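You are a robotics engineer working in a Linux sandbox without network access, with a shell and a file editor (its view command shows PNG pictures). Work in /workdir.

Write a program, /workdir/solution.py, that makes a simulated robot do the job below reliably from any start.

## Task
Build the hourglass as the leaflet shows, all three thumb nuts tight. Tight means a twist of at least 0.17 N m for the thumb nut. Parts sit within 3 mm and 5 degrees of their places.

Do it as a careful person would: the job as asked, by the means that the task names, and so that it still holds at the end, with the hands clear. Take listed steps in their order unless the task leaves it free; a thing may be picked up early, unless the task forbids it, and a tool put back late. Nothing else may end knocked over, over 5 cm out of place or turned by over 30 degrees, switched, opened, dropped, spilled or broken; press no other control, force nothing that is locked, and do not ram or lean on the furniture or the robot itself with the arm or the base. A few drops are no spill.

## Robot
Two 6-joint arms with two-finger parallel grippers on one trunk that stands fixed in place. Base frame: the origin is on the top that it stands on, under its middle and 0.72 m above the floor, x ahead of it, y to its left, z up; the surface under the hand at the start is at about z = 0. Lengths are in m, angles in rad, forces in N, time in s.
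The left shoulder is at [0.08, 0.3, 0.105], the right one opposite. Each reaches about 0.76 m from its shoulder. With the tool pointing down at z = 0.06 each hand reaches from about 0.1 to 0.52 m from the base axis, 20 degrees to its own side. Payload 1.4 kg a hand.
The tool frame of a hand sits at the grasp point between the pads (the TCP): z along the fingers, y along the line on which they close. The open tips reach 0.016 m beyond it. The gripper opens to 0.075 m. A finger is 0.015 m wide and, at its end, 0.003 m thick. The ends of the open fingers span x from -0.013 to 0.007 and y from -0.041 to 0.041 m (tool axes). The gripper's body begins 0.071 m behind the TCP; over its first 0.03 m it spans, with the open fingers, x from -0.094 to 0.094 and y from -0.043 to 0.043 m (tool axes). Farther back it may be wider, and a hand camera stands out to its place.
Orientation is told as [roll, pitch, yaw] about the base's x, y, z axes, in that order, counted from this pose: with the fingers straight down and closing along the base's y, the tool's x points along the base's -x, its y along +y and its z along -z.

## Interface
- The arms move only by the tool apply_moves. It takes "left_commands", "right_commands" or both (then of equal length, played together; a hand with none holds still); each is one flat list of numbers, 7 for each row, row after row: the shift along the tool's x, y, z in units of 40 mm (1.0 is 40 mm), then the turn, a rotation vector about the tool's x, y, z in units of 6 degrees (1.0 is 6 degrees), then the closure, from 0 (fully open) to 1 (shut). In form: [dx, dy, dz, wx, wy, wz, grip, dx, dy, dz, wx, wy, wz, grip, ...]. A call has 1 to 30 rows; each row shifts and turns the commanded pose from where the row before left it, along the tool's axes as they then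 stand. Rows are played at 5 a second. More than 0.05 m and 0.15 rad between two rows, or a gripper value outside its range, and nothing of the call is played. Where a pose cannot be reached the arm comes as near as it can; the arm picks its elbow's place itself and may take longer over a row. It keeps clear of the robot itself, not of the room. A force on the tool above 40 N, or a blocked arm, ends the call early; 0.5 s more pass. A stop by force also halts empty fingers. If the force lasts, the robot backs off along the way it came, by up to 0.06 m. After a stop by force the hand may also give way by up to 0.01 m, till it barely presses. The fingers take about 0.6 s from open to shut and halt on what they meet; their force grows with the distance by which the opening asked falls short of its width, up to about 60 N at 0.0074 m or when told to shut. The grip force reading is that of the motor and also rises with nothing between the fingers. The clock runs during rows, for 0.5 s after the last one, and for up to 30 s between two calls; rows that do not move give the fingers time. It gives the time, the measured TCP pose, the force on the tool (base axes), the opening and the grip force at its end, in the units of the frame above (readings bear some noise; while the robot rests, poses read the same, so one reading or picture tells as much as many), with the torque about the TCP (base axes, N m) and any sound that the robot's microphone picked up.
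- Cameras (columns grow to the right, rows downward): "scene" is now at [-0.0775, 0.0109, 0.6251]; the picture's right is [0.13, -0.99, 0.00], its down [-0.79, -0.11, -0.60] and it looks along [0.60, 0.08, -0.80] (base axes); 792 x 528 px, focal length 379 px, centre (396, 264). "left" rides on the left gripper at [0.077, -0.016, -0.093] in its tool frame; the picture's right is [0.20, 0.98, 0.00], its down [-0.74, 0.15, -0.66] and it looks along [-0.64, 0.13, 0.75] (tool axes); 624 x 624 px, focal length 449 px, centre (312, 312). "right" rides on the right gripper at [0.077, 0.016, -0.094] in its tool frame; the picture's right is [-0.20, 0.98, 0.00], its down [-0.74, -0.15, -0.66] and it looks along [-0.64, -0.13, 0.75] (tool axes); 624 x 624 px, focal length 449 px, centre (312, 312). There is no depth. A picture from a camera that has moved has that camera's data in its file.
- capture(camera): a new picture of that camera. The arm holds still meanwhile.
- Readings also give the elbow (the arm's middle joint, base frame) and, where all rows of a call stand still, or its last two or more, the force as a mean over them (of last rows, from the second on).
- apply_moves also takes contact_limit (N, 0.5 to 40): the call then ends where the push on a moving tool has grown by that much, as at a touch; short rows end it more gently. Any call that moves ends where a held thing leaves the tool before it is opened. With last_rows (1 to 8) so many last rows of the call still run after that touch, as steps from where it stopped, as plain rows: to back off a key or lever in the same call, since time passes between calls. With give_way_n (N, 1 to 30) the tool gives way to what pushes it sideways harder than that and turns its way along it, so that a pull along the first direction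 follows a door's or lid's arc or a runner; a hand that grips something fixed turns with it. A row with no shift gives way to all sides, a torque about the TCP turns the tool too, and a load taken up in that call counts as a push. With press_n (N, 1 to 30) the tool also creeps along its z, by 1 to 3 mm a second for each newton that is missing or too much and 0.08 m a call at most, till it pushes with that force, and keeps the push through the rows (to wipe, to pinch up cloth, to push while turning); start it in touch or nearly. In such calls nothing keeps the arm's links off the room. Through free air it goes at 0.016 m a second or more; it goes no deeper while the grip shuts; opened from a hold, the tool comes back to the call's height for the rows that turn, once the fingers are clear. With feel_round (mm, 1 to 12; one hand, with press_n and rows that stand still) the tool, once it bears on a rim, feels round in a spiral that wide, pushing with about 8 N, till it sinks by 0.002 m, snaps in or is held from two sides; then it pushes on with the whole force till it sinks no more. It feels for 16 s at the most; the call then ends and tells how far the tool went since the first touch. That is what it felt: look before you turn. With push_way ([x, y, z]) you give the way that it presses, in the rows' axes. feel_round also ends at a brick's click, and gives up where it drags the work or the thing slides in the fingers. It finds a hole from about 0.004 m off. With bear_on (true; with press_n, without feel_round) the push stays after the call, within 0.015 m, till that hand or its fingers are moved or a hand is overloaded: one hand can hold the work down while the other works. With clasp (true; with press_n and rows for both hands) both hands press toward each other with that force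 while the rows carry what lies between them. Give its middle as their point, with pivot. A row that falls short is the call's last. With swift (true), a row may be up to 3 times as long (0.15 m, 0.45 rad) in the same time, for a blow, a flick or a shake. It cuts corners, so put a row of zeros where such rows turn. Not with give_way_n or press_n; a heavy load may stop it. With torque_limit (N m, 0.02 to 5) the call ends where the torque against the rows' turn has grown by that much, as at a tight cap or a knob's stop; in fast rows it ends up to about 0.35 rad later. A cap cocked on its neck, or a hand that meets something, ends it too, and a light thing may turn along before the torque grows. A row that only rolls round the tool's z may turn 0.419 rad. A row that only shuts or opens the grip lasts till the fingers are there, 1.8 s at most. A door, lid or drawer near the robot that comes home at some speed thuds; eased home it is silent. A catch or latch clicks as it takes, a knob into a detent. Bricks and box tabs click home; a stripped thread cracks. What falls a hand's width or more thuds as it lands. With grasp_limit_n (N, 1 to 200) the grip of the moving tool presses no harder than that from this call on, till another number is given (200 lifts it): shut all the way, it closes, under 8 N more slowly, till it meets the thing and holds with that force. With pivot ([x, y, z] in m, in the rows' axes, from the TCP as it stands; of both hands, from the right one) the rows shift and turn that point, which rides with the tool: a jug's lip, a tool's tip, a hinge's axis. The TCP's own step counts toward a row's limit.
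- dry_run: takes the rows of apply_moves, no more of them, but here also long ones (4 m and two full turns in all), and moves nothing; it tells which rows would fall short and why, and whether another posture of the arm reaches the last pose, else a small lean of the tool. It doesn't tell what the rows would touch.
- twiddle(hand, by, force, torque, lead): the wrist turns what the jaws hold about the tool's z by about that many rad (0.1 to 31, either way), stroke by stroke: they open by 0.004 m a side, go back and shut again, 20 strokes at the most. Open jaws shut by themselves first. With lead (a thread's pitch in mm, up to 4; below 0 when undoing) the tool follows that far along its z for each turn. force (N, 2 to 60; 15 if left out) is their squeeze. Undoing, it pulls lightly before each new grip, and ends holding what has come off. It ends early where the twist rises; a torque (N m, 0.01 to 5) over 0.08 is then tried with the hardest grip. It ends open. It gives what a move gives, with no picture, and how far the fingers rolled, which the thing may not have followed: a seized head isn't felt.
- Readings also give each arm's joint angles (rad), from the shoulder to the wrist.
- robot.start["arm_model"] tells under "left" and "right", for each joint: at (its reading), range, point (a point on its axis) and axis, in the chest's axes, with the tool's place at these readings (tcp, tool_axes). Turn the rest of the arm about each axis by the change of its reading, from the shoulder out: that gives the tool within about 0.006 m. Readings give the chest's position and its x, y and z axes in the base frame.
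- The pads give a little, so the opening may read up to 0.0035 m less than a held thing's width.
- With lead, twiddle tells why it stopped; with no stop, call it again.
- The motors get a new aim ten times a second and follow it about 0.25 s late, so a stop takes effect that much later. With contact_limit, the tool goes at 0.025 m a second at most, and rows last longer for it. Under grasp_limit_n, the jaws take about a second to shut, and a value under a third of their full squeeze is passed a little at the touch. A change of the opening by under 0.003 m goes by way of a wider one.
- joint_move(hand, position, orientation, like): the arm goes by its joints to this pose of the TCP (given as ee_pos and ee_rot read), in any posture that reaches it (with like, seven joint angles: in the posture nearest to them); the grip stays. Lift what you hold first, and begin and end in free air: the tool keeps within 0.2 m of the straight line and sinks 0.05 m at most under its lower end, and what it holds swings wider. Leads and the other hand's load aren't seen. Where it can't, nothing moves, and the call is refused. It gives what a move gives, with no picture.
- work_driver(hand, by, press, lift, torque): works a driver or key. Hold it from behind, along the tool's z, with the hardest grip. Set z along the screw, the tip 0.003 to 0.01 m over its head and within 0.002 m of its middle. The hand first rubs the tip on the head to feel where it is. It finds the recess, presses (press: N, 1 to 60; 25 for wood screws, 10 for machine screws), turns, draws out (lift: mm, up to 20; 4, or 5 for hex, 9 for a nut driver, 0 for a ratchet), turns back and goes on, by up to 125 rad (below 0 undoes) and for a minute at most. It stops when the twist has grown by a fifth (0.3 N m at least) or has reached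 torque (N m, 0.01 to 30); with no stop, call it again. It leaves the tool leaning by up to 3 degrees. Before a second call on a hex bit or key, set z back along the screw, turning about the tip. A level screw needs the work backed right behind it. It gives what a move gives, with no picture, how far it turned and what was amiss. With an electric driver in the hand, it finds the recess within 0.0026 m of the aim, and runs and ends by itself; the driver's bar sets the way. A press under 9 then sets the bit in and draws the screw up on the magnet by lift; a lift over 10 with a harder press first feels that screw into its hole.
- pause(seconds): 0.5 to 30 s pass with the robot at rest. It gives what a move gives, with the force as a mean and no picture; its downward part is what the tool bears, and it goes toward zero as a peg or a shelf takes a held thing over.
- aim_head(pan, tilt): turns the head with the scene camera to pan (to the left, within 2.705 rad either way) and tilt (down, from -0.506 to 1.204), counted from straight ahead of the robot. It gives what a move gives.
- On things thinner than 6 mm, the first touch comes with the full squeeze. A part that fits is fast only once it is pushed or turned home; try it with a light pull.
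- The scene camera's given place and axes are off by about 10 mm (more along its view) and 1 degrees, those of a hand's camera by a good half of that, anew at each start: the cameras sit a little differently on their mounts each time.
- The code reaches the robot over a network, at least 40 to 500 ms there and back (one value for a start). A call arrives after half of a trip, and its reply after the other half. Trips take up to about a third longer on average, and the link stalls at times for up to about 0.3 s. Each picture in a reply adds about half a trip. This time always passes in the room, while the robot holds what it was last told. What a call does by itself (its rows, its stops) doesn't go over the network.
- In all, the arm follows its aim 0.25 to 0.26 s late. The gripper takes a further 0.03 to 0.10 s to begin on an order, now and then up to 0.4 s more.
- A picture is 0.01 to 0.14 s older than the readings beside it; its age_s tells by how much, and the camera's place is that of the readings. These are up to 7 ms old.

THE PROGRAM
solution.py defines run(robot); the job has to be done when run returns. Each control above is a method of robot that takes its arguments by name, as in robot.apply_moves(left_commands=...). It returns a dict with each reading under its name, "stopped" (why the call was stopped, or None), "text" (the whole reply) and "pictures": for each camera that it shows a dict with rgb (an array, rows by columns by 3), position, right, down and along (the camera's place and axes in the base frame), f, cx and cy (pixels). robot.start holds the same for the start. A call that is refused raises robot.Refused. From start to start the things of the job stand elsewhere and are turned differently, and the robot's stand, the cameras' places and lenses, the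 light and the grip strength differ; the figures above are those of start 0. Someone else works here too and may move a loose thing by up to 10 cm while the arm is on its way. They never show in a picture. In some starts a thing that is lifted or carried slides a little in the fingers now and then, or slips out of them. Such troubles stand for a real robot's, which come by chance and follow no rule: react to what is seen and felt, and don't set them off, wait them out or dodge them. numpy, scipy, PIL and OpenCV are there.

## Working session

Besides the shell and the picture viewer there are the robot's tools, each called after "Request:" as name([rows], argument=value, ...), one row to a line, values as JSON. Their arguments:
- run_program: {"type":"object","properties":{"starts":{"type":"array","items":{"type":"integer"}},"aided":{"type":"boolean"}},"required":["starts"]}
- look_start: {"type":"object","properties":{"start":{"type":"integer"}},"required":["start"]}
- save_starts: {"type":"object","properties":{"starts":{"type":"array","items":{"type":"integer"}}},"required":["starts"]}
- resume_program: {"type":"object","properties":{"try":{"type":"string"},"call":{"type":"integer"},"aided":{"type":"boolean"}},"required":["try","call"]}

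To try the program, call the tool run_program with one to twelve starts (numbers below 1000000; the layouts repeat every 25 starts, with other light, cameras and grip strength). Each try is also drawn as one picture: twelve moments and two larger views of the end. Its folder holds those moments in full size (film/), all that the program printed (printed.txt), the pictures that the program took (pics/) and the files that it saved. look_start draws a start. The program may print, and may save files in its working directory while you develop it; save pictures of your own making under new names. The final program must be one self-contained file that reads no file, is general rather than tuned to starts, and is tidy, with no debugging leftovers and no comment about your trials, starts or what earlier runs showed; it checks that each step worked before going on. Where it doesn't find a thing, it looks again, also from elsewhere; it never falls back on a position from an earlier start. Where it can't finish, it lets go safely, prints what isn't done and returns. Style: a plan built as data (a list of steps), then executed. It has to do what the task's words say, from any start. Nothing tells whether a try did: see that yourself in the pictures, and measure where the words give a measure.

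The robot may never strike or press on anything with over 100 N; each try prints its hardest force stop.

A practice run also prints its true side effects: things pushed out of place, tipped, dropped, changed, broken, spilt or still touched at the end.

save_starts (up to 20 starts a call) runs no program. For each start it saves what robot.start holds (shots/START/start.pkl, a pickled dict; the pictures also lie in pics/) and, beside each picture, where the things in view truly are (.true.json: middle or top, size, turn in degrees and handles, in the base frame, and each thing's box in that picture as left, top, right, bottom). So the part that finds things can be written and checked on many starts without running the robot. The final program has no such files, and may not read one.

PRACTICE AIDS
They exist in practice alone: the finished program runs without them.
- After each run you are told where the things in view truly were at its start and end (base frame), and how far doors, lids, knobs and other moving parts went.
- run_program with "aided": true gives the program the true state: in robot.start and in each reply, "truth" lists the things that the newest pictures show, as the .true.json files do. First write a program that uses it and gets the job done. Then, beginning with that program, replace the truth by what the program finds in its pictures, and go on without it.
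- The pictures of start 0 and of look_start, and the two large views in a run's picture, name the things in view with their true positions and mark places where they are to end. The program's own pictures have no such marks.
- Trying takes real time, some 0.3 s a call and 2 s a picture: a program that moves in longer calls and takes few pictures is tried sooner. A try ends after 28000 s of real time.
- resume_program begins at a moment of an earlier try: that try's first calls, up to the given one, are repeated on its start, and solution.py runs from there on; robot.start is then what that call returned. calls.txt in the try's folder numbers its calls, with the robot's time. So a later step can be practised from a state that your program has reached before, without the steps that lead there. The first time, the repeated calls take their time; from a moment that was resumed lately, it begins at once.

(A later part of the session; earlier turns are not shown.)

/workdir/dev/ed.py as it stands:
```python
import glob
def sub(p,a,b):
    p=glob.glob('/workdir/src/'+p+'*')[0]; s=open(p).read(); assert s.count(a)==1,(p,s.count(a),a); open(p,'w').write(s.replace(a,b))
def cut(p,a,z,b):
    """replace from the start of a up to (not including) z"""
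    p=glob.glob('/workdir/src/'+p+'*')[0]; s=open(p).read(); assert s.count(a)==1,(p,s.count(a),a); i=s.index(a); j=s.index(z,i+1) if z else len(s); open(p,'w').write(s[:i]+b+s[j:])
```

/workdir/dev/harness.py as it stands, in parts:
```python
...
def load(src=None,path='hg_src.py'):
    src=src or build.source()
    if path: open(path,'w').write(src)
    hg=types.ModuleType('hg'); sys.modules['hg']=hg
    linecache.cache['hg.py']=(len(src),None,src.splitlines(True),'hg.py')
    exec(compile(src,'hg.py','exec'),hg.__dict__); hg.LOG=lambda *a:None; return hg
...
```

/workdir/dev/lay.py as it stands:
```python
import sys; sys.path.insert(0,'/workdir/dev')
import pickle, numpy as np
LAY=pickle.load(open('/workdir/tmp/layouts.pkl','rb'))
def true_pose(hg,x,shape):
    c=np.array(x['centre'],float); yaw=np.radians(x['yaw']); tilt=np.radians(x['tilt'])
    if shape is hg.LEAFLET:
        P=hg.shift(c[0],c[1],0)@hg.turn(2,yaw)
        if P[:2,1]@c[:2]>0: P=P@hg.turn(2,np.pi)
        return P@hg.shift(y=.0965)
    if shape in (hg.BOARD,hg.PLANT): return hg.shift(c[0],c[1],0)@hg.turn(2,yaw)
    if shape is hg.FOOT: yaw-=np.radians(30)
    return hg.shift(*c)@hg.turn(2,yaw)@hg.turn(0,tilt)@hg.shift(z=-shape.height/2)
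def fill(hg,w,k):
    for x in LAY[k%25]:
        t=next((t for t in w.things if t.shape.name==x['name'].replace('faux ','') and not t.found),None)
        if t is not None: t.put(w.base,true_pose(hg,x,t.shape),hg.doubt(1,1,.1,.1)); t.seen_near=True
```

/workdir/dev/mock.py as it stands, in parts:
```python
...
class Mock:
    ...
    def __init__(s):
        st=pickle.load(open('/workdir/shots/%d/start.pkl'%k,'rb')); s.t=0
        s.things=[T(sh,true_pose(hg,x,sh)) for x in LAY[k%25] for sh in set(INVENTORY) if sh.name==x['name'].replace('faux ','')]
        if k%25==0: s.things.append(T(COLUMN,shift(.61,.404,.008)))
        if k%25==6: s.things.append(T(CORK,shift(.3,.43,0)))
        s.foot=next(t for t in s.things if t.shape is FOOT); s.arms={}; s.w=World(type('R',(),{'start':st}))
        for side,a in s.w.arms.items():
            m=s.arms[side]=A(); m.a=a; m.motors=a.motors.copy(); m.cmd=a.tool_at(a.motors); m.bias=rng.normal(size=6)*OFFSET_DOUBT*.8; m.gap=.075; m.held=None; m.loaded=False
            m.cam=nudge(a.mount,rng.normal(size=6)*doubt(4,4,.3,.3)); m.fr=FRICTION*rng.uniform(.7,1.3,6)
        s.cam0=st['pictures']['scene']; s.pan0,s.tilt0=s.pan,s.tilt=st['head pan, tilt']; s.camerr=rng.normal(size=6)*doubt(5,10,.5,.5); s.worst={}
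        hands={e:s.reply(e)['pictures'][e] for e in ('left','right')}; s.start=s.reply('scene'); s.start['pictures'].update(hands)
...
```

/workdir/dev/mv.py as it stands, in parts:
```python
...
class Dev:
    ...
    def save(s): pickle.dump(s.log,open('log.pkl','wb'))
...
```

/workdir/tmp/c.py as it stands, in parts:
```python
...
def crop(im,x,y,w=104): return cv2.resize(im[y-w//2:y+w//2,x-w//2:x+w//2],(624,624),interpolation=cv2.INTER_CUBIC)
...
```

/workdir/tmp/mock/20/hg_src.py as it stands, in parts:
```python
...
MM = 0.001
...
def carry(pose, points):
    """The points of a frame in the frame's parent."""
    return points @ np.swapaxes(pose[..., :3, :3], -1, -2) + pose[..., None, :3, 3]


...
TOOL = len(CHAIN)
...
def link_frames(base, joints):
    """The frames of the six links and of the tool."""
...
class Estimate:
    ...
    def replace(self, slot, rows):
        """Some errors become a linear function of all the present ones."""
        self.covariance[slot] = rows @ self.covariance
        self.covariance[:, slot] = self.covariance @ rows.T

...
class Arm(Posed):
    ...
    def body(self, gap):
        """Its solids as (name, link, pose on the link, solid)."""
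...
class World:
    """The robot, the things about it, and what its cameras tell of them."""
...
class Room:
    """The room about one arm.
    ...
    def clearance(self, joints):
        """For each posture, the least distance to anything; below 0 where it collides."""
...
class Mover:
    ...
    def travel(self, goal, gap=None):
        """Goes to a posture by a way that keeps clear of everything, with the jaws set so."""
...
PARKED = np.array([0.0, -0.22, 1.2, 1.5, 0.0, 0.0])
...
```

```bash
cd /workdir; ls -la runs/030_start95 runs/030_start95/* | head -40; ls runs | grep -E "start(20|45|70|95)$"; head -c 1500 tmp/mock/20/trace.txt; sed -n 1,80p dev/harness.py
```

```text
runs/030_start95:
total 20
drwxr-xr-x   5 agent agent 4096 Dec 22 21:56 .
drwxr-xr-x 145 agent agent 4096 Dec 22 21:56 ..
drwxr-xr-x   2 agent agent 4096 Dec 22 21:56 ck
drwxr-xr-x   2 agent agent 4096 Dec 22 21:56 ov
drwxr-xr-x   2 agent agent 4096 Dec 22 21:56 st

runs/030_start95/ck:
total 8
drwxr-xr-x 2 agent agent 4096 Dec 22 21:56 .
drwxr-xr-x 5 agent agent 4096 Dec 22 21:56 ..

runs/030_start95/ov:
total 8
drwxr-xr-x 2 agent agent 4096 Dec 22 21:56 .
drwxr-xr-x 5 agent agent 4096 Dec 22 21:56 ..

runs/030_start95/st:
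total 8
drwxr-xr-x 2 agent agent 4096 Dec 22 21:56 .
drwxr-xr-x 5 agent agent 4096 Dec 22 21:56 ..
015_start45
022_start95
023_start95
026_start70
028_start45
030_start95
   0    0.0 === step 0 lift the hands clear
   0    0.0 lift_hands None
   0    0.0  lift_hands 
   0    0.0   look scene cpu 0.0
   0    0.0   discover foot cpu 0.0 [358. 218.  92.](2,9,-0)
   0    0.0   discover top cpu 0.0 [290. -30.   6.](4,9,0)
   0    0.0   discover leaflet cpu 0.0 [494.  55. 133.]
   1    0.0   MOCK touch palm marble foot -2.2
   4    7.2 === step 1 find the parts
   4    7.2 survey None
   4    7.2  survey 
   4    7.2   sweep_head [foot,top,leaflet,plant,column,board] [0.7,-0.7]
   6    8.6    look scene cpu 0.0 foot(-2,6,-0) top(2,5,0) leaf
   6    8.6    discover column cpu 0.0 [593. 392.  66.](-1,11,-1) [555. 344.  67.](-1,10,-0) [518. 296.  66.](-1,9,-1)
   6    8.6    discover board cpu 0.0 [586. 319.   4.]
   6    8.6    discover bulb cpu 0.0 [695. 296.  77.](-1,11,1)
   8   10.0    look scene cpu 0.0 foot(-1,2,-0) top(0,1,0) leaf boar bulb(-2,4,1) colu(-1,3,0) colu(-1,3,0)
  10   14.9   travel [ 1.43 -0.22  1.2   1.5   0.    0.  ] -> None calls 2 cpu 0.2
  12   17.2   travel [ 0.   -0.22  1.2   1.5   0.    0.  ] -> None calls 2 cpu 0.1
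  12   17.2   sweep_head [foot,top,leaflet,plant,column,board] [-0.55,0.1,0.7]
  14   18.6    look scene cpu 0.0 foot(-1,2,-0) top(0,2,0) leaf boar bulb(-3,3,2) colu(-0,4,-1) colu(-2,3,1) colu(-2,3,1)
  14   18.6    discover ring cpu 0.0 [536. 173.   6.](-1,3,-0) [309. 329.   6.](-2,2,-0)
  14   18.6    discover collar cpu 0.0 [210.  38.  12.](0,1,-1) [441.  91.  12.](0,3,-1) [193. 234.  13.](-1,1,-0)
  14   18."""development harness: tracing, checkpoints, truth comparison"""
import os; os.environ.setdefault('OMP_NUM_THREADS','1'); os.environ.setdefault('OPENBLAS_NUM_THREADS','1')
import sys, types, pickle, time, traceback, functools, io, linecache, builtins
sys.path.insert(0,'/workdir/dev')
import numpy as np, cv2
import build, draw
np.set_printoptions(precision=3,suppress=True,linewidth=220)
def load(src=None,path='hg_src.py'):
    src=src or build.source()
    if path: open(path,'w').write(src)
    hg=types.ModuleType('hg'); sys.modules['hg']=hg
    linecache.cache['hg.py']=(len(src),None,src.splitlines(True),'hg.py')
    exec(compile(src,'hg.py','exec'),hg.__dict__); hg.LOG=lambda *a:None; return hg
def shared(hg):
    return {k:v for k,v in vars(hg).items() if isinstance(v,hg.Shape)}
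def dump(hg,obj,path,robot):
    ids={id(v):k for k,v in shared(hg).items()}
    class P(pickle.Pickler):
        def persistent_id(s,o):
            if o is robot: return 'robot'
            if isinstance(o,hg.Picture): return 'none'
            return ids.get(id(o))
    P(open(path,'wb')).dump(obj)
def undump(hg,path,robot=None):
    class U(pickle.Unpickler):
        def persistent_load(s,k): return robot if k=='robot' else None if k=='none' else getattr(hg,k)
    return U(open(path,'rb')).load()
def short(a):
    if isinstance(a,np.ndarray):
        if a.shape==(4,4): return 'P'+str((a[:3,3]*1000).round(1))
        return str(a) if a.size<8 else 'arr%s'%(a.shape,)
    if hasattr(a,'cost'): return '<%.1f %s>'%(a.cost,'' if getattr(a,'grip',None) is None else '%s %s tilt %.0f'%(a.arm.side,(a.part.middle*1000).round(),np.degrees(np.arctan2(a.grip.tool[0,2],-a.grip.tool[2,2]))))
    if hasattr(a,'shape') and hasattr(a.shape,'name'): return a.shape.name.split()[-1]
    if hasattr(a,'name'): return a.name.split()[-1]
    if hasattr(a,'side'): return a.side
    if hasattr(a,'arm'): return a.arm.side
    if isinstance(a,(float,np.floating)): return '%.4g'%a
    if isinstance(a,(list,tuple)): return '['+','.join(short(x) for x in a[:6])+']'
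    if isinstance(a,(int,str,bool,np.bool_,type(None))): return str(a)
    return type(a).__name__
class Spy:
    until=1e99
    def __init__(s,robot,out):
        s.r=robot; s.start=robot.start; s.Refused=robot.Refused; s.n=0; s.t=robot.start['time_s']; s.out=out; s.depth=0
        s.truth=robot.start.get('truth'); s.pics=0; s.replies=open('replies.pkl','wb'); s.shot=None
    def log(s,*a): print('%4d %6.1f %s'%(s.n,s.t,' '*s.depth)+' '.join(x if isinstance(x,str) else short(x) for x in a),file=s.out,flush=True)
    def __getattr__(s,name):
        f=getattr(s.r,name)
        def call(**kw):
            try: r=f(**kw)
            except s.Refused as e:
                s.log('REFUSED',name,str(e)[:300]); raise
            s.n+=1
            if time.time()>s.until: raise TimeoutError('real time cap')
            s.t=r.get('time_s',s.t); s.truth=r.get('truth',s.truth); s.last=r
            pickle.dump((s.n,name,kw,{k:v for k,v in r.items() if k!='pictures'}),s.replies); s.replies.flush()
            if r.get('stopped'): s.log('STOPPED',name,r['stopped'])
            for l in r.get('text','').split('\n'):
                if 'heard' in l or 'short' in l and 'row' in l: s.log('TEXT',l[:200])
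            return r
        return call
TRACE={'Builder':None,'Scout':None,'Mover':['travel','settle','withdraw','shut','open_to','restart','glide'],'World':['forget']}
QUIET={'holder','fetch','ready','landing','cost_of_gap','check_hold','sight','fit','place_of','height_over','nearest','sits','occupant','has_slipped','spare_parts','make_way','likeliest_spot','suppose_seated','note_hold','comb','park','is_on','strokes','holds','wring','eyes','vantage','resting_place','upper_ring','turns_left','best_pick'}
def instrument(hg,spy,pics=True):
    from lay import true_pose
    hg.LOG=spy.log
    hg.print=lambda *a:(spy.log('PRINT',*a), builtins.print(a[0][:160]) if not a[0].startswith('  ') else None)
    def wrap(owner,name):
        f=getattr(owner,name); meth=isinstance(owner,type)
        @functools.wraps(f)
        def g(*a,**k):
            args=' '.join(short(x) for x in a[meth:]); leaf=meth and owner.__name__ in ('Mover','World') or not meth
            if not leaf: spy.log(name,args)
            spy.depth+=1; c=time.process_time(); n=spy.n; r='EXC'
            try:
                r=f(*a,**k); return r
            finally:
                spy.depth-=1
                if leaf: spy.log(name,args,'->',short(r),'calls %d cpu %.1f'%(spy.n-n,time.process_time()-c),*(['gap %.1f'%(a[0].arm.gap*1000)] if name=='shut' else []))
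        setattr(owner,name,g)
```

View /workdir/shots/20/pics/000_scene.png

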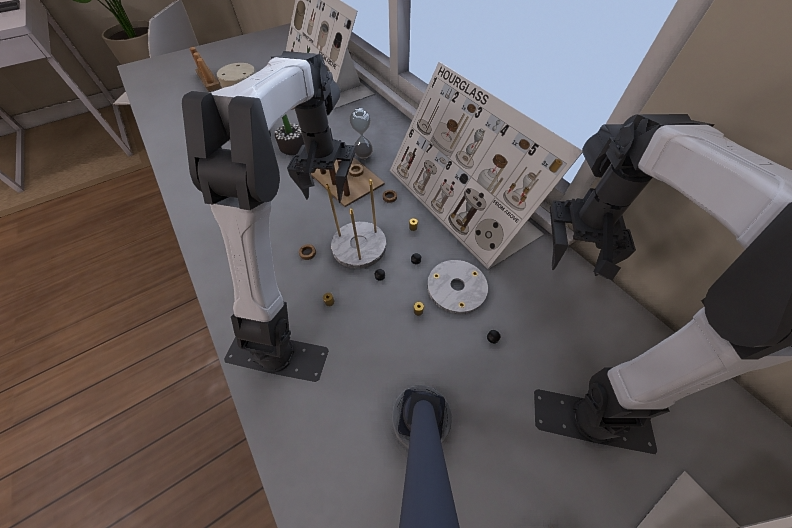

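```bash
cd /workdir; for r in 015_start45 022_start95 023_start95 026_start70 028_start45; do echo $r; ls runs/$r runs/$r/pics 2>/dev/null | head -12 | tr '\n' ' '; echo; done; grep -n "travel\|right" tmp/mock/20/trace.txt | cut -c1-150 | grep -n "right\|-0.22\|\[-" | head -50; grep -n "def wall" -A22 src/70_world.py
```

```text
015_start45
runs/015_start45: calls.txt ck film.png hg_src.py ov printed.txt solution.py st trace.txt 
022_start95
runs/022_start95: ck ov st 
023_start95
runs/023_start95: ck ov st 
026_start70
runs/026_start70: ck ov st 
028_start45
runs/028_start45: ck ov st 
1:18:  10   14.9   travel [ 1.43 -0.22  1.2   1.5   0.    0.  ] -> None calls 2 cpu 0.2
2:19:  12   17.2   travel [ 0.   -0.22  1.2   1.5   0.    0.  ] -> None calls 2 cpu 0.1
3:27:  18   21.4   view right [0.355 0.21  0.092] 0.3 foot []
5:29:  21   26.3    look right cpu 0.1 foot(-1,1,-0) leaf boar bulb(-2,2,1) colu(-0,3,-1) colu(-1,2,-0) coll(0,2,-1) nut(-1,1,0) colu(-1,2,0) nut(-1,1,0
6:30:  21   26.3   view right [0.355 0.21  0.092] 0.3 foot [[0.223 0.038 0.336]]
8:32:  24   32.6    look right cpu 0.0 foot(-1,1,-0) nut(-1,1,-0) colu(-1,2,-0) coll(-1,1,-0) nut(-1,1,0) ring(-1,1,-0)
9:33:  24   32.6   view right [0.355 0.21  0.092] 0.3 foot [[0.223 0.038 0.336],[ 0.45  -0.007  0.276]]
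11:35:  29   41.0    look right cpu 0.1 foot(-1,1,-0) leaf boar bulb(-1,2,0) colu(-1,1,0) colu(-1,1,0) coll(0,1,-0) nut(-0,1,-0) colu(-1,1,0) nut(-1,1,-0
12:36:  31   45.9   travel [ 0.   -0.22  1.2   1.5   0.    0.  ] -> None calls 2 cpu 0.2
15:44:  41   65.9    travel [-0.878 -0.317  1.746  1.457 -0.502 -1.772] None -> None calls 4 cpu 0.4
19:119:  99  150.8   travel [-0.14   0.601  1.222  0.041 -0.471 -0.137] 0.046 -> None calls 8 cpu 0.5
20:122: 104  159.2    travel [-0.276  0.64   1.089  0.805 -0.532  1.814] None -> None calls 4 cpu 0.3
21:124: 109  167.6   travel [-0.14   0.602  1.222  0.04  -0.471 -0.136] -> None calls 4 cpu 0.3
23:161: 146  221.2   travel [-0.727 -0.373  1.906  1.278 -0.459 -1.958] None -> None calls 4 cpu 0.3
24:170: 150  229.0   travel [-0.303  0.632  1.189  0.896 -0.21  -0.432] 0.058 -> None calls 3 cpu 0.3
25:184: 164  245.2  travel [-0.337 -0.067  1.537  1.224 -0.142 -0.293] -> None calls 3 cpu 0.3
26:212: 184  273.0   travel [-1.236 -0.283  2.312  0.513 -0.452 -0.57 ] 0.04 -> None calls 3 cpu 0.2
27:225: 198  290.8  travel [-0.578 -0.405  1.842  1.057 -0.368 -0.444] -> None calls 2 cpu 0.3
28:262: 222  321.2   travel [-0.54   0.373  1.539  0.786 -0.163 -0.329] 0.04 -> None calls 3 cpu 0.3
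29:276: 236  338.6  travel [-0.312  0.136  1.28   1.289  0.178  0.363] -> None calls 3 cpu 0.3
30:304: 256  363.5   travel [-0.506  0.255  1.388  1.44  -0.201 -1.285] None -> None calls 2 cpu 0.2
31:313: 260  370.3   travel [-0.696 -0.67   2.408  1.154 -0.404 -0.994] 0.04 -> None calls 3 cpu 0.3
32:326: 276  390.4  travel [-0.098 -0.059  1.485  1.264  0.121  0.241] -> None calls 4 cpu 0.3
33:360: 297  416.6   travel [-0.222  0.535  1.083  1.235 -0.741 -1.156] 0.038 -> None calls 3 cpu 0.3
34:374: 311  434.8  travel [-0.691 -0.267  1.652  1.295 -0.625 -0.875] -> None calls 3 cpu 0.3
36:382: 319  445.9    look right cpu 0.0 foot(0,-0,-0) bulb(0,-0,-0) coll(0,-0,-0) ring(0,-0,-0) colu(0,-0,-0)
37:386: 322  448.6    look right cpu 0.0 foot(0,-0,-0) bulb(0,-0,-0) coll(0,-0,-0) ring(0,-0,-0) colu(-0,-0,-0)
38:390: 325  451.7   look right cpu 0.0 foot(0,-0,-0) bulb(0,-0,-0) coll(0,-0,-0) ring(0,-0,-0) colu(-0,-0,-0 t4/4)
39:393: 329  460.1  travel [ 0.   -0.22  1.2   1.5   0.    0.  ] -> None calls 4 cpu 0.3
41:431: 362  504.7  travel [-0.314  0.209  1.051  1.449  0.175  0.36 ] -> None calls 2 cpu 0.2
43:439: 369  511.9    look right cpu 0.0 foot(0,-0,-0) bulb(0,-0,-0) colu(0,-0,-0) ring(0,-0,-0) colu(0,-0,-0)
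44:443: 372  514.6    look right cpu 0.0 foot(0,-0,-0) bulb(0,-0,-0) colu(0,-0,-0) ring(0,-0,-0) colu(0,-0,-0)
45:448: 376  518.8   look right cpu 0.0 foot(0,-0,-0) bulb(0,-0,-0) colu(0,-0,-0) ring(0,-0,-0) colu(0,-0,-0 t3/3)
46:451: 378  522.9  travel [ 0.   -0.22  1.2   1.5   0.    0.  ] -> None calls 2 cpu 0.2
50:496: 413  569.4    look right cpu 0.1 foot(0,-0,-0) bulb(0,-0,-0) colu(0,-0,-0) coll(0,-0,-0) colu(0,-0,-0) coll(0,-0,-0) ring(0,-0,-0) colu(0,-0,-0)
51:500: 416  572.1    look right cpu 0.1 foot(0,-0,-0) bulb(0,-0,-0) colu(0,-0,-0) coll(0,-0,-0) colu(0,-0,-0) coll(0,-0,-0) ring(0,-0,-0) colu(0,-0,-0)
52:504: 419  575.0   look right cpu 0.1 foot(0,-0,-0) bulb(0,-0,-0) colu(0,-0,-0) coll(0,-0,-0) colu(0,-0,-0) coll(0,-0,-0) ring(0,-0,-0) colu(0,-0,-0 t3
53:507: 421  579.7  travel [ 0.   -0.22  1.2   1.5   0.    0.  ] -> None calls 2 cpu 0.2
54:533: 442  607.6    travel [-0.947  0.248  1.725  0.924  0.407  1.009] 0.072 -> None calls 5 cpu 0.4
55:546: 455  625.6   travel [-0.441 -0.079  1.549  1.204 -0.032 -0.067] -> None calls 2 cpu 0.3
57:554: 462  633.8     look right cpu 0.1 foot(0,-0,-0) bulb(0,-0,-0) colu(0,-0,-0) colu(0,-0,-0) colu(0,-0,-0) ring(0,-0,-0) top(0,-0,-0)
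58:558: 471  647.9     look right cpu 0.0 foot(0,-0,-0) bulb(0,-0,-0) colu(0,-0,-0) colu(0,-0,-0) colu(0,-0,-0) ring(0,-0,-0) top(0,-0,-0)
59:562: 480  662.0     look right cpu 0.0 foot(0,-0,-0) bulb(0,-0,-0) colu(0,-0,-0) colu(0,-0,-0) colu(0,-0,-0) ring(0,-0,-0) top(0,-0,-0)
60:566: 489  676.1     look right cpu 0.1 foot(0,-0,-0) bulb(0,-0,-0) colu(0,-0,-0) colu(0,-0,-0) colu(0,-0,-0) ring(0,-0,-0) top(0,-0,-0)
61:570: 498  690.2     look right cpu 0.0 foot(0,-0,-0) bulb(0,-0,-0) colu(0,-0,-0) colu(0,-0,-0) colu(0,-0,-0) ring(0,-0,-0) top(-0,-0,-0)
62:574: 507  704.3     look right cpu 0.0 foot(0,-0,-0) bulb(0,-0,-0) colu(0,-0,-0) colu(0,-0,-0) colu(0,-0,-0) ring(0,-0,-0) top(0,-0,-0)
63:578: 510  707.2    look right cpu 0.0 foot(0,-0,-0) bulb(0,-0,-0) colu(0,-0,-0) colu(0,-0,-0) ring(0,-0,-0) top(0,-0,-0 t3/3)
64:581: 512  712.7   travel [ 0.   -0.22  1.2   1.5   0.    0.  ] -> None calls 2 cpu 0.2
65:596: 525  731.6  travel [ 1.43 -0.22  1.2   1.5   0.    0.  ] -> None calls 3 cpu 0.3
115:    def wall(self):
116-        """The plane of the wall behind the leaflet, as a normal and an offset."""
117-        if not self.leaflet.found:
118-            return np.array([0, 0, 0, 1.0])
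119-        front = self.leaflet.pose
120-        return np.r_[front[:3, 1], WALL_BEHIND_LEAFLET - front[:3, 1] @ front[:3, 3]]
121-
122-    def look(self, eye, things=None):
123-        """Takes a picture and refines these things, or all that it shows."""
124-        self.take_in(eye, self.robot.capture(camera=eye)["pictures"][eye], things)
125-
126-    def take_in(self, eye, shot, things=None):
127-        self.eye, self.picture = eye, Picture(shot)
128-        self.pictures += 1
129-        if eye == "scene":
130-            self.head.pose = shot_pose(shot)
131-        else:
132-            self.arms[eye].read_shot(shot)
133-            self.find_fingertips(self.arms[eye])
134-        self.learn_table_tone()
135-        unsure = [thing for thing in things or self.found() if not self.observe(thing, True)]
136-        if self.bulb.fitted and self.foot in unsure and not any(
137-                self.sees(thing) and thing.shape in (COLLAR, COLUMN) for thing in self.assembly()):
```

```bash
cd /workdir; python3 - <<'EOF'
import pickle, numpy as np, sys
sys.path.insert(0,'dev'); import harness
hg=harness.load(path=None)
np.set_printoptions(precision=3,suppress=True)
st=pickle.load(open('shots/20/start.pkl','rb')); c=st['pictures']['scene']
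def at(u,v,z):
    d=np.array(c['along'])+np.array(c['right'])*(u-c['cx'])/c['f']+np.array(c['down'])*(v-c['cy'])/c['f']
    p=np.array(c['position']); return p+d*(z-p[2])/d[2]
for u,v,z in [(685,472,0),(650,522,0),(733,518,0),(733,518,.26),(685,472,.26),(790,515,.26),(790,515,0),(490,266,0),(578,153,.26),(545,232,0),(440,63,.26)]: print(u,v,z,at(u,v,z))
print(hg.LOWEST,hg.HIGHEST,hg.WALL_BEHIND_LEAFLET)
w=hg.World(type('R',(),{'start':st})); a=w.arms['right']
for q in [hg.PARKED,[0,-.6,1.7,1.45,0,0],[0,-.9,1.9,1.2,0,0],[0,-1.2,2,1.2,0,0]]:
    fr=hg.link_frames(a.base,np.array(q,float)); print(q)
    for name,link,local,solid in a.body(.075):
        P=hg.carry(fr[link]@local,solid.corners); print('  ',name,link,P.min(0),P.max(0))
EOF
python3 -c "
from PIL import Image
im=Image.open('/workdir/shots/20/pics/000_scene.png').crop((520,340,792,528)).resize((1088,752),Image.LANCZOS); im.save('/workdir/tmp/l20.png')"
```

```text
685 472 0 [ 0.011 -0.45   0.   ]
650 522 0 [-0.068 -0.378  0.   ]
733 518 0 [-0.038 -0.504  0.   ]
733 518 0.26 [-0.057 -0.287  0.26 ]
685 472 0.26 [-0.028 -0.255  0.26 ]
790 515 0.26 [-0.045 -0.338  0.26 ]
790 515 0 [-0.017 -0.592  0.   ]
490 266 0 [ 0.361 -0.124  0.   ]
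578 153 0.26 [ 0.451 -0.214  0.26 ]
545 232 0 [ 0.492 -0.258  0.   ]
440 63 0.26 [0.741 0.068 0.26 ]
[-2.55  -1.536  0.34  -1.536 -1.536 -2.059] [2.55  2.059 3.054 1.536 1.536 2.059] 0.21
[ 0.   -0.22  1.2   1.5   0.    0.  ]
   link 1 [-0.018 -0.345  0.068] [ 0.121 -0.255  0.4  ]
   link 2 [-0.046 -0.335  0.328] [ 0.228 -0.265  0.614]
   link 3 [ 0.15  -0.333  0.446] [ 0.333 -0.267  0.631]
   palm 6 [ 0.222 -0.343  0.37 ] [ 0.336 -0.257  0.469]
   palm 6 [ 0.192 -0.332  0.418] [ 0.304 -0.268  0.537]
   camera 6 [ 0.157 -0.302  0.34 ] [ 0.195 -0.262  0.38 ]
   camera 6 [ 0.165 -0.306  0.363] [ 0.245 -0.278  0.446]
   tip 6 [ 0.292 -0.263  0.315] [ 0.321 -0.256  0.359]
   finger 6 [ 0.257 -0.263  0.337] [ 0.342 -0.238  0.445]
   tip 6 [ 0.292 -0.344  0.315] [ 0.321 -0.337  0.359]
   finger 6 [ 0.257 -0.362  0.337] [ 0.342 -0.337  0.445]
[0, -0.6, 1.7, 1.45, 0, 0]
   link 1 [-0.115 -0.345  0.06 ] [ 0.126 -0.255  0.367]
   link 2 [-0.133 -0.335  0.287] [ 0.157 -0.265  0.557]
   link 3 [ 0.08  -0.333  0.382] [ 0.261 -0.267  0.565]
   palm 6 [ 0.141 -0.343  0.306] [ 0.259 -0.257  0.399]
   palm 6 [ 0.118 -0.332  0.353] [ 0.227 -0.268  0.472]
   camera 6 [ 0.072 -0.302  0.279] [ 0.112 -0.262  0.321]
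   camera 6 [ 0.083 -0.306  0.303] [ 0.166 -0.278  0.381]
   tip 6 [ 0.207 -0.263  0.246] [ 0.236 -0.256  0.289]
   finger 6 [ 0.175 -0.263  0.27 ] [ 0.263 -0.238  0.374]
   tip 6 [ 0.207 -0.344  0.246] [ 0.236 -0.337  0.289]
   finger 6 [ 0.175 -0.362  0.27 ] [ 0.263 -0.337  0.374]
[0, -0.9, 1.9, 1.2, 0, 0]
   link 1 [-0.172 -0.345  0.059] [ 0.125 -0.255  0.315]
   link 2 [-0.195 -0.335  0.234] [ 0.082 -0.265  0.518]
   link 3 [ 0.005 -0.333  0.365] [ 0.189 -0.267  0.546]
   palm 6 [ 0.118 -0.343  0.294] [ 0.214 -0.257  0.41 ]
   palm 6 [ 0.06  -0.332  0.343] [ 0.179 -0.268  0.454]
   camera 6 [ 0.066 -0.302  0.246] [ 0.1   -0.262  0.285]
   camera 6 [ 0.069 -0.306  0.268] [ 0.129 -0.278  0.365]
   tip 6 [ 0.201 -0.263  0.26 ] [ 0.232 -0.256  0.305]
   finger 6 [ 0.155 -0.263  0.276] [ 0.223 -0.238  0.392]
   tip 6 [ 0.201 -0.344  0.26 ] [ 0.232 -0.337  0.305]
   finger 6 [ 0.155 -0.362  0.276] [ 0.223 -0.337  0.392]
[0, -1.2, 2, 1.2, 0, 0]
   link 1 [-0.207 -0.345  0.062] [ 0.121 -0.255  0.244]
   link 2 [-0.24  -0.335  0.168] [ 0.004 -0.265  0.471]
   link 3 [-0.072 -0.333  0.343] [ 0.105 -0.267  0.513]
   palm 6 [ 0.065 -0.343  0.278] [ 0.144 -0.257  0.401]
   palm 6 [-0.009 -0.332  0.326] [ 0.109 -0.268  0.427]
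   camera 6 [ 0.021 -0.302  0.217] [ 0.06  -0.262  0.261]
   camera 6 [ 0.024 -0.306  0.241] [ 0.067 -0.278  0.343]
   tip 6 [ 0.154 -0.263  0.261] [ 0.186 -0.256  0.305]
   finger 6 [ 0.101 -0.263  0.273] [ 0.169 -0.238  0.389]
   tip 6 [ 0.154 -0.344  0.261] [ 0.186 -0.337  0.305]
   finger 6 [ 0.101 -0.362  0.273] [ 0.169 -0.337  0.389]
```

View /workdir/tmp/l20.png

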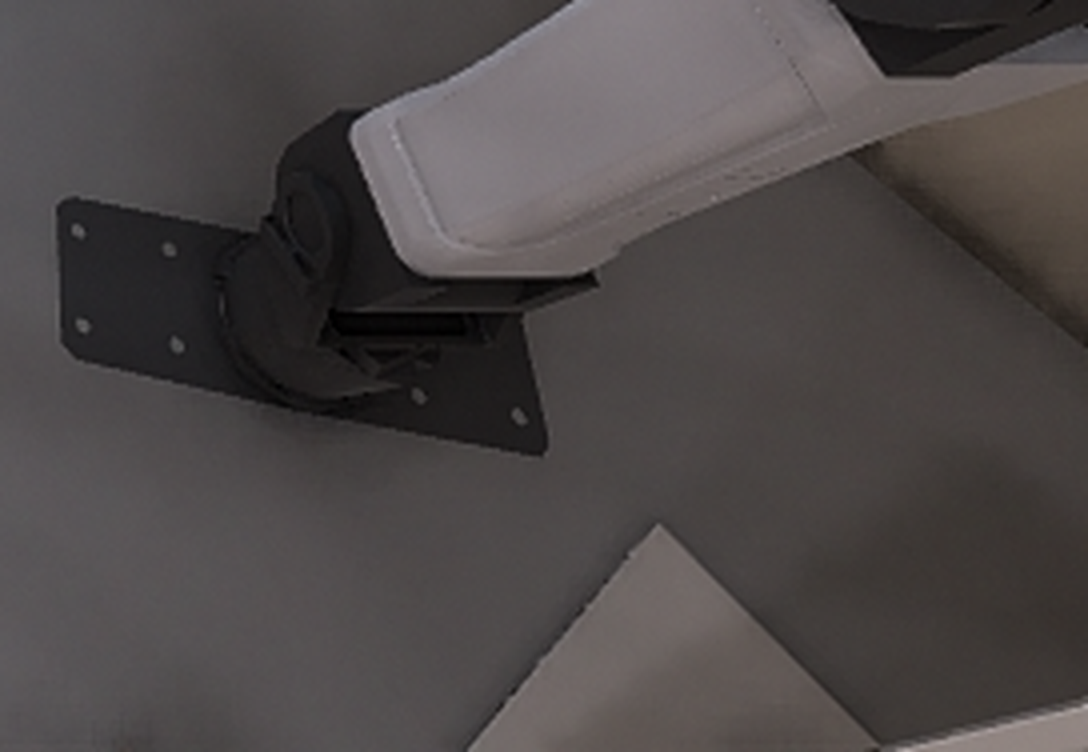

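```bash
cd /workdir; cat > tmp/parkc.py <<'EOF'
import pickle, numpy as np, sys
sys.path.insert(0,'dev'); import harness
hg=harness.load(path=None)
from lay import LAY,true_pose
np.set_printoptions(precision=0,suppress=True,linewidth=200)
for k in range(25):
    st=pickle.load(open('shots/%d/start.pkl'%k,'rb'))
    w=hg.World(type('R',(),{'start':st}))
    for x in LAY[k]:
        for t in w.things:
            if t.shape.name==x['name'].replace('faux ','') and not t.found:
                t.parent=w.base; t.local=true_pose(hg,x,t.shape); break
    w.padding=lambda t:0.005
    wall=w.wall()
    for side,a in w.arms.items():
        P=np.tile(hg.PARKED,(14,1)); P[:,0]=a.sign*np.arange(14)*.11
        c=hg.Room(w,a,.075,touched=[w.foot]).clearance(P)
        b=(c+.01*abs(P[:,0])).argmax(); acc=np.minimum.accumulate(c); b2=(acc+.01*abs(P[:,0])).argmax()
        tool=hg.link_frames(a.base,P)[:,hg.TOOL,:3,3]
        if c.min()<.049 or (tool@wall[:3]+wall[3])[b]<.3: print(k,side,c*1000,b,b2,'hand-wall',((tool@wall[:3]+wall[3])*1000)[[0,b,13]], 'wall dir %.0f'%np.degrees(np.arctan2(-wall[1],-wall[0])))
EOF
python3 tmp/parkc.py; grep -n "def balls" -A14 src/60_arm.py; grep -n "DRAWN_IN\|PARKED" src/*
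```

```text
0 left [44. 44. 44. 44. 44. 44. 44. 44. 44. 44. 44. 44. 44. 44.] 13 13 hand-wall [529. 850. 850.] wall dir -45
0 right [ 35.  19.   7.  -2.  -8. -10.  -9.  -5.  -8. -10.  -9.  -4.   4.  15.] 0 0 hand-wall [105. 105.  82.] wall dir -45
1 left [44. 44. 44. 44. 44. 44. 44. 44. 44. 44. 44. 44. 44. 44.] 13 13 hand-wall [521. 842. 842.] wall dir -45
1 right [ 27.  11.  -1. -10. -16. -18. -17. -12. -16. -18. -17. -12.  -4.   8.] 0 0 hand-wall [97. 97. 74.] wall dir -45
2 left [44. 44. 44. 44. 44. 44. 44. 44. 44. 44. 44. 44. 44. 44.] 13 13 hand-wall [560. 881. 881.] wall dir -44
2 right [44. 44. 44. 38. 33. 31. 33. 38. 33. 31. 33. 38. 44. 44.] 13 2 hand-wall [143. 126. 126.] wall dir -44
3 left [44. 44. 44. 44. 44. 44. 44. 44. 44. 44. 44. 44. 44. 44.] 13 13 hand-wall [563. 884. 884.] wall dir -45
3 right [44. 44. 41. 32. 26. 23. 25. 29. 26. 23. 25. 30. 38. 44.] 13 1 hand-wall [139. 116. 116.] wall dir -45
4 left [44. 44. 44. 44. 44. 44. 44. 44. 44. 44. 44. 44. 44. 44.] 13 13 hand-wall [529. 850. 850.] wall dir -46
4 right [ 27.  11.  -2. -12. -18. -21. -21. -16. -19. -21. -20. -16.  -9.   2.] 0 0 hand-wall [97. 97. 69.] wall dir -46
5 left [44. 44. 44. 44. 44. 44. 44. 44. 44. 44. 44. 44. 44. 44.] 13 13 hand-wall [577. 898. 898.] wall dir -45
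5 right [44. 44. 44. 44. 40. 38. 39. 43. 40. 38. 39. 44. 44. 44.] 13 13 hand-wall [153. 130. 130.] wall dir -45
6 left [44. 44. 44. 44. 44. 44. 44. 44. 44. 44. 44. 44. 44. 44.] 13 13 hand-wall [527. 848. 848.] wall dir -44
6 right [41. 25. 14.  5. -0. -2. -0.  5. -0. -2. -0.  5. 14. 26.] 0 0 hand-wall [110. 110.  93.] wall dir -44
7 left [44. 44. 44. 44. 44. 44. 44. 44. 44. 44. 44. 44. 44. 44.] 13 13 hand-wall [1000. 1000. 1000.] wall dir -180
7 right [44. 44. 44. 44. 44. 44. 44. 44. 44. 44. 44. 44. 44. 44.] 13 13 hand-wall [1000. 1000. 1000.] wall dir -180
8 left [44. 44. 44. 44. 44. 44. 44. 44. 44. 44. 44. 44. 44. 44.] 13 13 hand-wall [574. 894. 894.] wall dir -45
8 right [44. 44. 44. 42. 36. 34. 35. 40. 36. 34. 35. 40. 44. 44.] 13 13 hand-wall [149. 127. 127.] wall dir -45
9 left [44. 44. 44. 44. 44. 44. 44. 44. 44. 44. 44. 44. 44. 44.] 13 13 hand-wall [580. 901. 901.] wall dir -45
9 right [44. 44. 44. 44. 43. 40. 42. 44. 43. 40. 42. 44. 44. 44.] 13 13 hand-wall [156. 133. 133.] wall dir -45
10 left [44. 44. 44. 44. 44. 44. 44. 44. 44. 44. 44. 44. 44. 44.] 13 13 hand-wall [576. 897. 897.] wall dir -45
10 right [44. 44. 44. 44. 38. 36. 37. 42. 38. 36. 37. 42. 44. 44.] 13 13 hand-wall [151. 129. 129.] wall dir -45
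11 left [44. 44. 44. 44. 44. 44. 44. 44. 44. 44. 44. 44. 44. 44.] 13 13 hand-wall [581. 902. 902.] wall dir -45
11 right [44. 44. 44. 44. 44. 42. 43. 44. 44. 42. 43. 44. 44. 44.] 13 13 hand-wall [157. 134. 134.] wall dir -45
12 left [44. 44. 44. 44. 44. 44. 44. 44. 44. 44. 44. 44. 44. 44.] 13 13 hand-wall [576. 897. 897.] wall dir -45
12 right [44. 44. 44. 44. 38. 36. 37. 42. 38. 36. 37. 42. 44. 44.] 13 13 hand-wall [151. 129. 129.] wall dir -45
13 left [44. 44. 44. 44. 44. 44. 44. 44. 44. 44. 44. 44. 44. 44.] 13 13 hand-wall [531. 852. 852.] wall dir -45
13 right [37. 21.  9. -0. -6. -8. -7. -2. -6. -8. -7. -2.  6. 17.] 0 0 hand-wall [107. 107.  84.] wall dir -45
14 left [44. 44. 44. 44. 44. 44. 44. 44. 44. 44. 44. 44. 44. 44.] 13 13 hand-wall [574. 894. 894.] wall dir -45
14 right [44. 44. 44. 42. 36. 34. 35. 40. 36. 34. 35. 40. 44. 44.] 13 13 hand-wall [149. 127. 127.] wall dir -45
15 left [44. 44. 44. 44. 44. 44. 44. 44. 44. 44. 44. 44. 44. 44.] 13 13 hand-wall [556. 877. 877.] wall dir -46
15 right [44. 38. 25. 15.  9.  6.  7. 11.  9.  6.  7. 11. 19. 30.] 13 0 hand-wall [124.  96.  96.] wall dir -46
16 left [44. 44. 44. 44. 44. 44. 44. 44. 44. 44. 44. 44. 44. 44.] 13 13 hand-wall [575. 895. 895.] wall dir -44
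16 right [44. 44. 44. 44. 44. 44. 44. 44. 44. 44. 44. 44. 44. 44.] 13 13 hand-wall [158. 141. 141.] wall dir -44
17 left [44. 44. 44. 44. 44. 44. 44. 44. 44. 44. 44. 44. 44. 44.] 13 13 hand-wall [569. 889. 889.] wall dir -42
17 right [44. 44. 44. 44. 44. 44. 44. 44. 44. 44. 44. 44. 44. 44.] 13 13 hand-wall [168. 162. 162.] wall dir -42
18 left [44. 44. 44. 44. 44. 44. 44. 44. 44. 44. 44. 44. 44. 44.] 13 13 hand-wall [576. 897. 897.] wall dir -45
18 right [44. 44. 44. 44. 38. 36. 37. 42. 38. 36. 37. 42. 44. 44.] 13 13 hand-wall [151. 129. 129.] wall dir -45
19 left [44. 44. 44. 44. 44. 44. 44. 44. 44. 44. 44. 44. 44. 44.] 13 13 hand-wall [524. 845. 845.] wall dir -44
19 right [38. 23. 11.  2. -3. -5. -3.  2. -3. -5. -3.  3. 11. 23.] 0 0 hand-wall [108. 108.  91.] wall dir -44
20 left [44. 44. 44. 44. 44. 44. 44. 44. 44. 44. 44. 44. 44. 44.] 13 13 hand-wall [523. 844. 844.] wall dir -45
20 right [ 29.  13.   1.  -8. -14. -16. -15. -10. -14. -16. -15. -10.  -2.  10.] 0 0 hand-wall [99. 99. 77.] wall dir -45
21 left [44. 44. 44. 44. 44. 44. 44. 44. 44. 44. 44. 44. 44. 44.] 13 13 hand-wall [523. 844. 844.] wall dir -45
21 right [ 29.  13.   1.  -8. -14. -16. -15. -10. -14. -16. -15. -10.  -2.  10.] 0 0 hand-wall [99. 99. 77.] wall dir -45
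22 left [44. 44. 44. 44. 44. 44. 44. 44. 44. 44. 44. 44. 44. 44.] 13 13 hand-wall [422. 633. 633.] wall dir -0
22 right [44. 44. 44. 44. 44. 44. 44. 44. 44. 44. 44. 44. 44. 44.] 13 13 hand-wall [422. 633. 633.] wall dir -0
23 left [44. 44. 44. 44. 44. 44. 44. 44. 44. 44. 44. 44. 44. 44.] 13 13 hand-wall [583. 904. 904.] wall dir -46
23 right [44. 44. 44. 42. 36. 33. 34. 38. 36. 33. 34. 38. 44. 44.] 13 13 hand-wall [151. 123. 123.] wall dir -46
24 left [44. 44. 44. 44. 44. 44. 44. 44. 44. 44. 44. 44. 44. 44.] 13 13 hand-wall [563. 885. 885.] wall dir -48
24 right [44. 30. 16.  5. -2. -6. -7. -4. -3. -6. -7. -4.  3. 13.] 0 0 hand-wall [118. 118.  78.] wall dir -48
169:    def balls(self, parked=False):
170-        """Roughly the room that it takes, or will take when it is parked, for the other arm."""
171-        if parked:
172-            return np.array([[*self.base[:2], z, 0.06] for z in np.arange(0.105, 0.4, 0.05)])
173-        knots = np.vstack([self.frames[[1, 2, 3, 5], :3, 3],
174-                           carry(self.pose, np.array([[-CRANK, 0, -0.07], [0, 0, -0.03]]))])
175-        centres = np.vstack([np.linspace(a, b, 6) for a, b in zip(knots, knots[1:])]
176-                            + [self.camera.pose[:3, 3]])
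177-        return np.c_[centres, np.where(np.arange(len(centres)) < 2, 0.055, 0.07)]
src/80_room.py:6:DRAWN_IN = (-0.6, 1.7, 1.45, 0.0)   # from the shoulder to the wrist, for turning past a wall
src/80_room.py:129:                    vias[1:1] = [np.r_[via[0], DRAWN_IN, via[5]] for via in vias]
src/90_scout.py:5:PARKED = np.array([0.0, -0.22, 1.2, 1.5, 0.0, 0.0])
src/90_scout.py:78:        postures = np.tile(PARKED, (14, 1))
```

```bash
cd /workdir; python3 - <<'EOF'
import sys; sys.path.insert(0,'dev')
from ed import sub
sub('90','''        """Folds an arm up and turns it aside."""
        if mover in self.parked:
            return
        postures = np.tile(PARKED, (14, 1))
        postures[:, 0] = mover.arm.sign * np.arange(14) * 0.11
        clear = mover.room().clearance(postures)
        mover.travel(postures[(clear + 10 * MM * abs(postures[:, 0])).argmax()])
''','''        """Folds an arm up and turns it aside, but not past a wall that it would have to duck."""
        if mover in self.parked:
            return
        postures, room = np.tile(PARKED, (14, 1)), mover.room()
        postures[:, 0] = mover.arm.sign * np.arange(14) * 0.11
        hands = link_frames(mover.arm.base, postures)[:, TOOL, :3, 3]
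        past_wall = np.minimum.accumulate(hands @ room.wall[:3] + room.wall[3]) < 60 * MM
        merits = room.clearance(postures) + 10 * MM * abs(postures[:, 0]) - 50 * MM * past_wall
        mover.travel(postures[merits.argmax()])
''')
from lay import LAY
import numpy as np
for k in (7,8):
    print(k)
    for x in LAY[k]: print('  ',x['name'],x['centre'],x['size'],x['yaw'],x['tilt'])
EOF
(python3 dev/mock.py 8 "list(range(5))" | tail -5) & (python3 dev/mock.py 15 "list(range(12))" | tail -5); wait
```

```text
7
   marble foot [0.299, -0.064, 0.092] [0.134, 0.134, 0.184] -85.0 0
   glass bulb [0.381, 0.39, 0.027] [0.057, 0.054, 0.152] 155.0 90
   cork ring [0.291, 0.056, 0.006] [0.04, 0.04, 0.012] 11.0 0
   cork ring [0.144, 0.009, 0.006] [0.04, 0.04, 0.012] 118.0 0
   marble top [0.354, -0.367, 0.006] [0.132, 0.134, 0.012] 92.0 0
   brass collar [0.324, -0.177, 0.013] [0.021, 0.021, 0.025] 154.0 0
   walnut column [0.298, 0.281, 0.067] [0.017, 0.017, 0.118] -123.0 0
   brass collar [0.413, -0.097, 0.013] [0.021, 0.021, 0.025] 134.0 0
   walnut column [0.266, 0.23, 0.067] [0.017, 0.017, 0.118] -123.0 0
   brass collar [0.022, -0.184, 0.013] [0.021, 0.021, 0.025] -32.0 0
   walnut column [0.233, 0.18, 0.067] [0.017, 0.017, 0.118] -123.0 0
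   thumb nut [0.151, -0.137, 0.009] [0.025, 0.025, 0.018] -146.0 0
   thumb nut [0.198, -0.066, 0.009] [0.025, 0.025, 0.018] -92.0 0
   thumb nut [0.125, -0.082, 0.009] [0.025, 0.025, 0.018] -157.0 0
   parts board [0.299, 0.209, 0.012] [0.18, 0.14, 0.024] -123.0 0
   faux plant [0.275, 0.421, 0.105] [0.102, 0.14, 0.21] -90.0 0
8
   marble foot [0.455, 0.172, 0.092] [0.134, 0.134, 0.184] -146.0 0
   glass bulb [0.816, 0.199, 0.027] [0.057, 0.054, 0.152] 31.0 90
   cork ring [0.431, 0.367, 0.006] [0.04, 0.04, 0.012] -123.0 0
   marble top [0.296, -0.047, 0.006] [0.132, 0.134, 0.012] -149.0 0
   brass collar [0.608, 0.139, 0.013] [0.021, 0.021, 0.025] -154.0 0
   walnut column [0.693, 0.375, 0.067] [0.017, 0.017, 0.118] -151.0 0
   brass collar [0.416, 0.018, 0.013] [0.021, 0.021, 0.025] -72.0 0
   walnut column [0.641, 0.346, 0.067] [0.017, 0.017, 0.118] -151.0 0
   brass collar [0.336, 0.258, 0.013] [0.021, 0.021, 0.025] 179.0 0
   walnut column [0.588, 0.317, 0.067] [0.017, 0.017, 0.118] -151.0 0
   thumb nut [0.21, 0.226, 0.009] [0.025, 0.025, 0.018] -85.0 0
   thumb nut [0.169, 0.045, 0.009] [0.025, 0.025, 0.018] -24.0 0
   thumb nut [0.258, 0.187, 0.009] [0.025, 0.025, 0.018] 3.0 0
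   parts board [0.66, 0.311, 0.012] [0.18, 0.14, 0.024] -151.0 0
   leaflet [0.632, -0.024, 0.133] [0.42, 0.193, 0.265] -135.0 0
   faux plant [0.775, 0.527, 0.105] [0.102, 0.14, 0.21] -135.0 0
   cork ring [0.423, 0.51, 0.006] [0.04, 0.04, 0.012] -168.0 0
The hourglass is built.
step 11 calls 471 t 637 cpu 33 retries 0
Stopped: no glass bulb can be taken as it lies. Not done: stand the bulb in the ring; put the other cork ring on the bulb.
step 3 calls 193 t 331 cpu 54 retries 3
```

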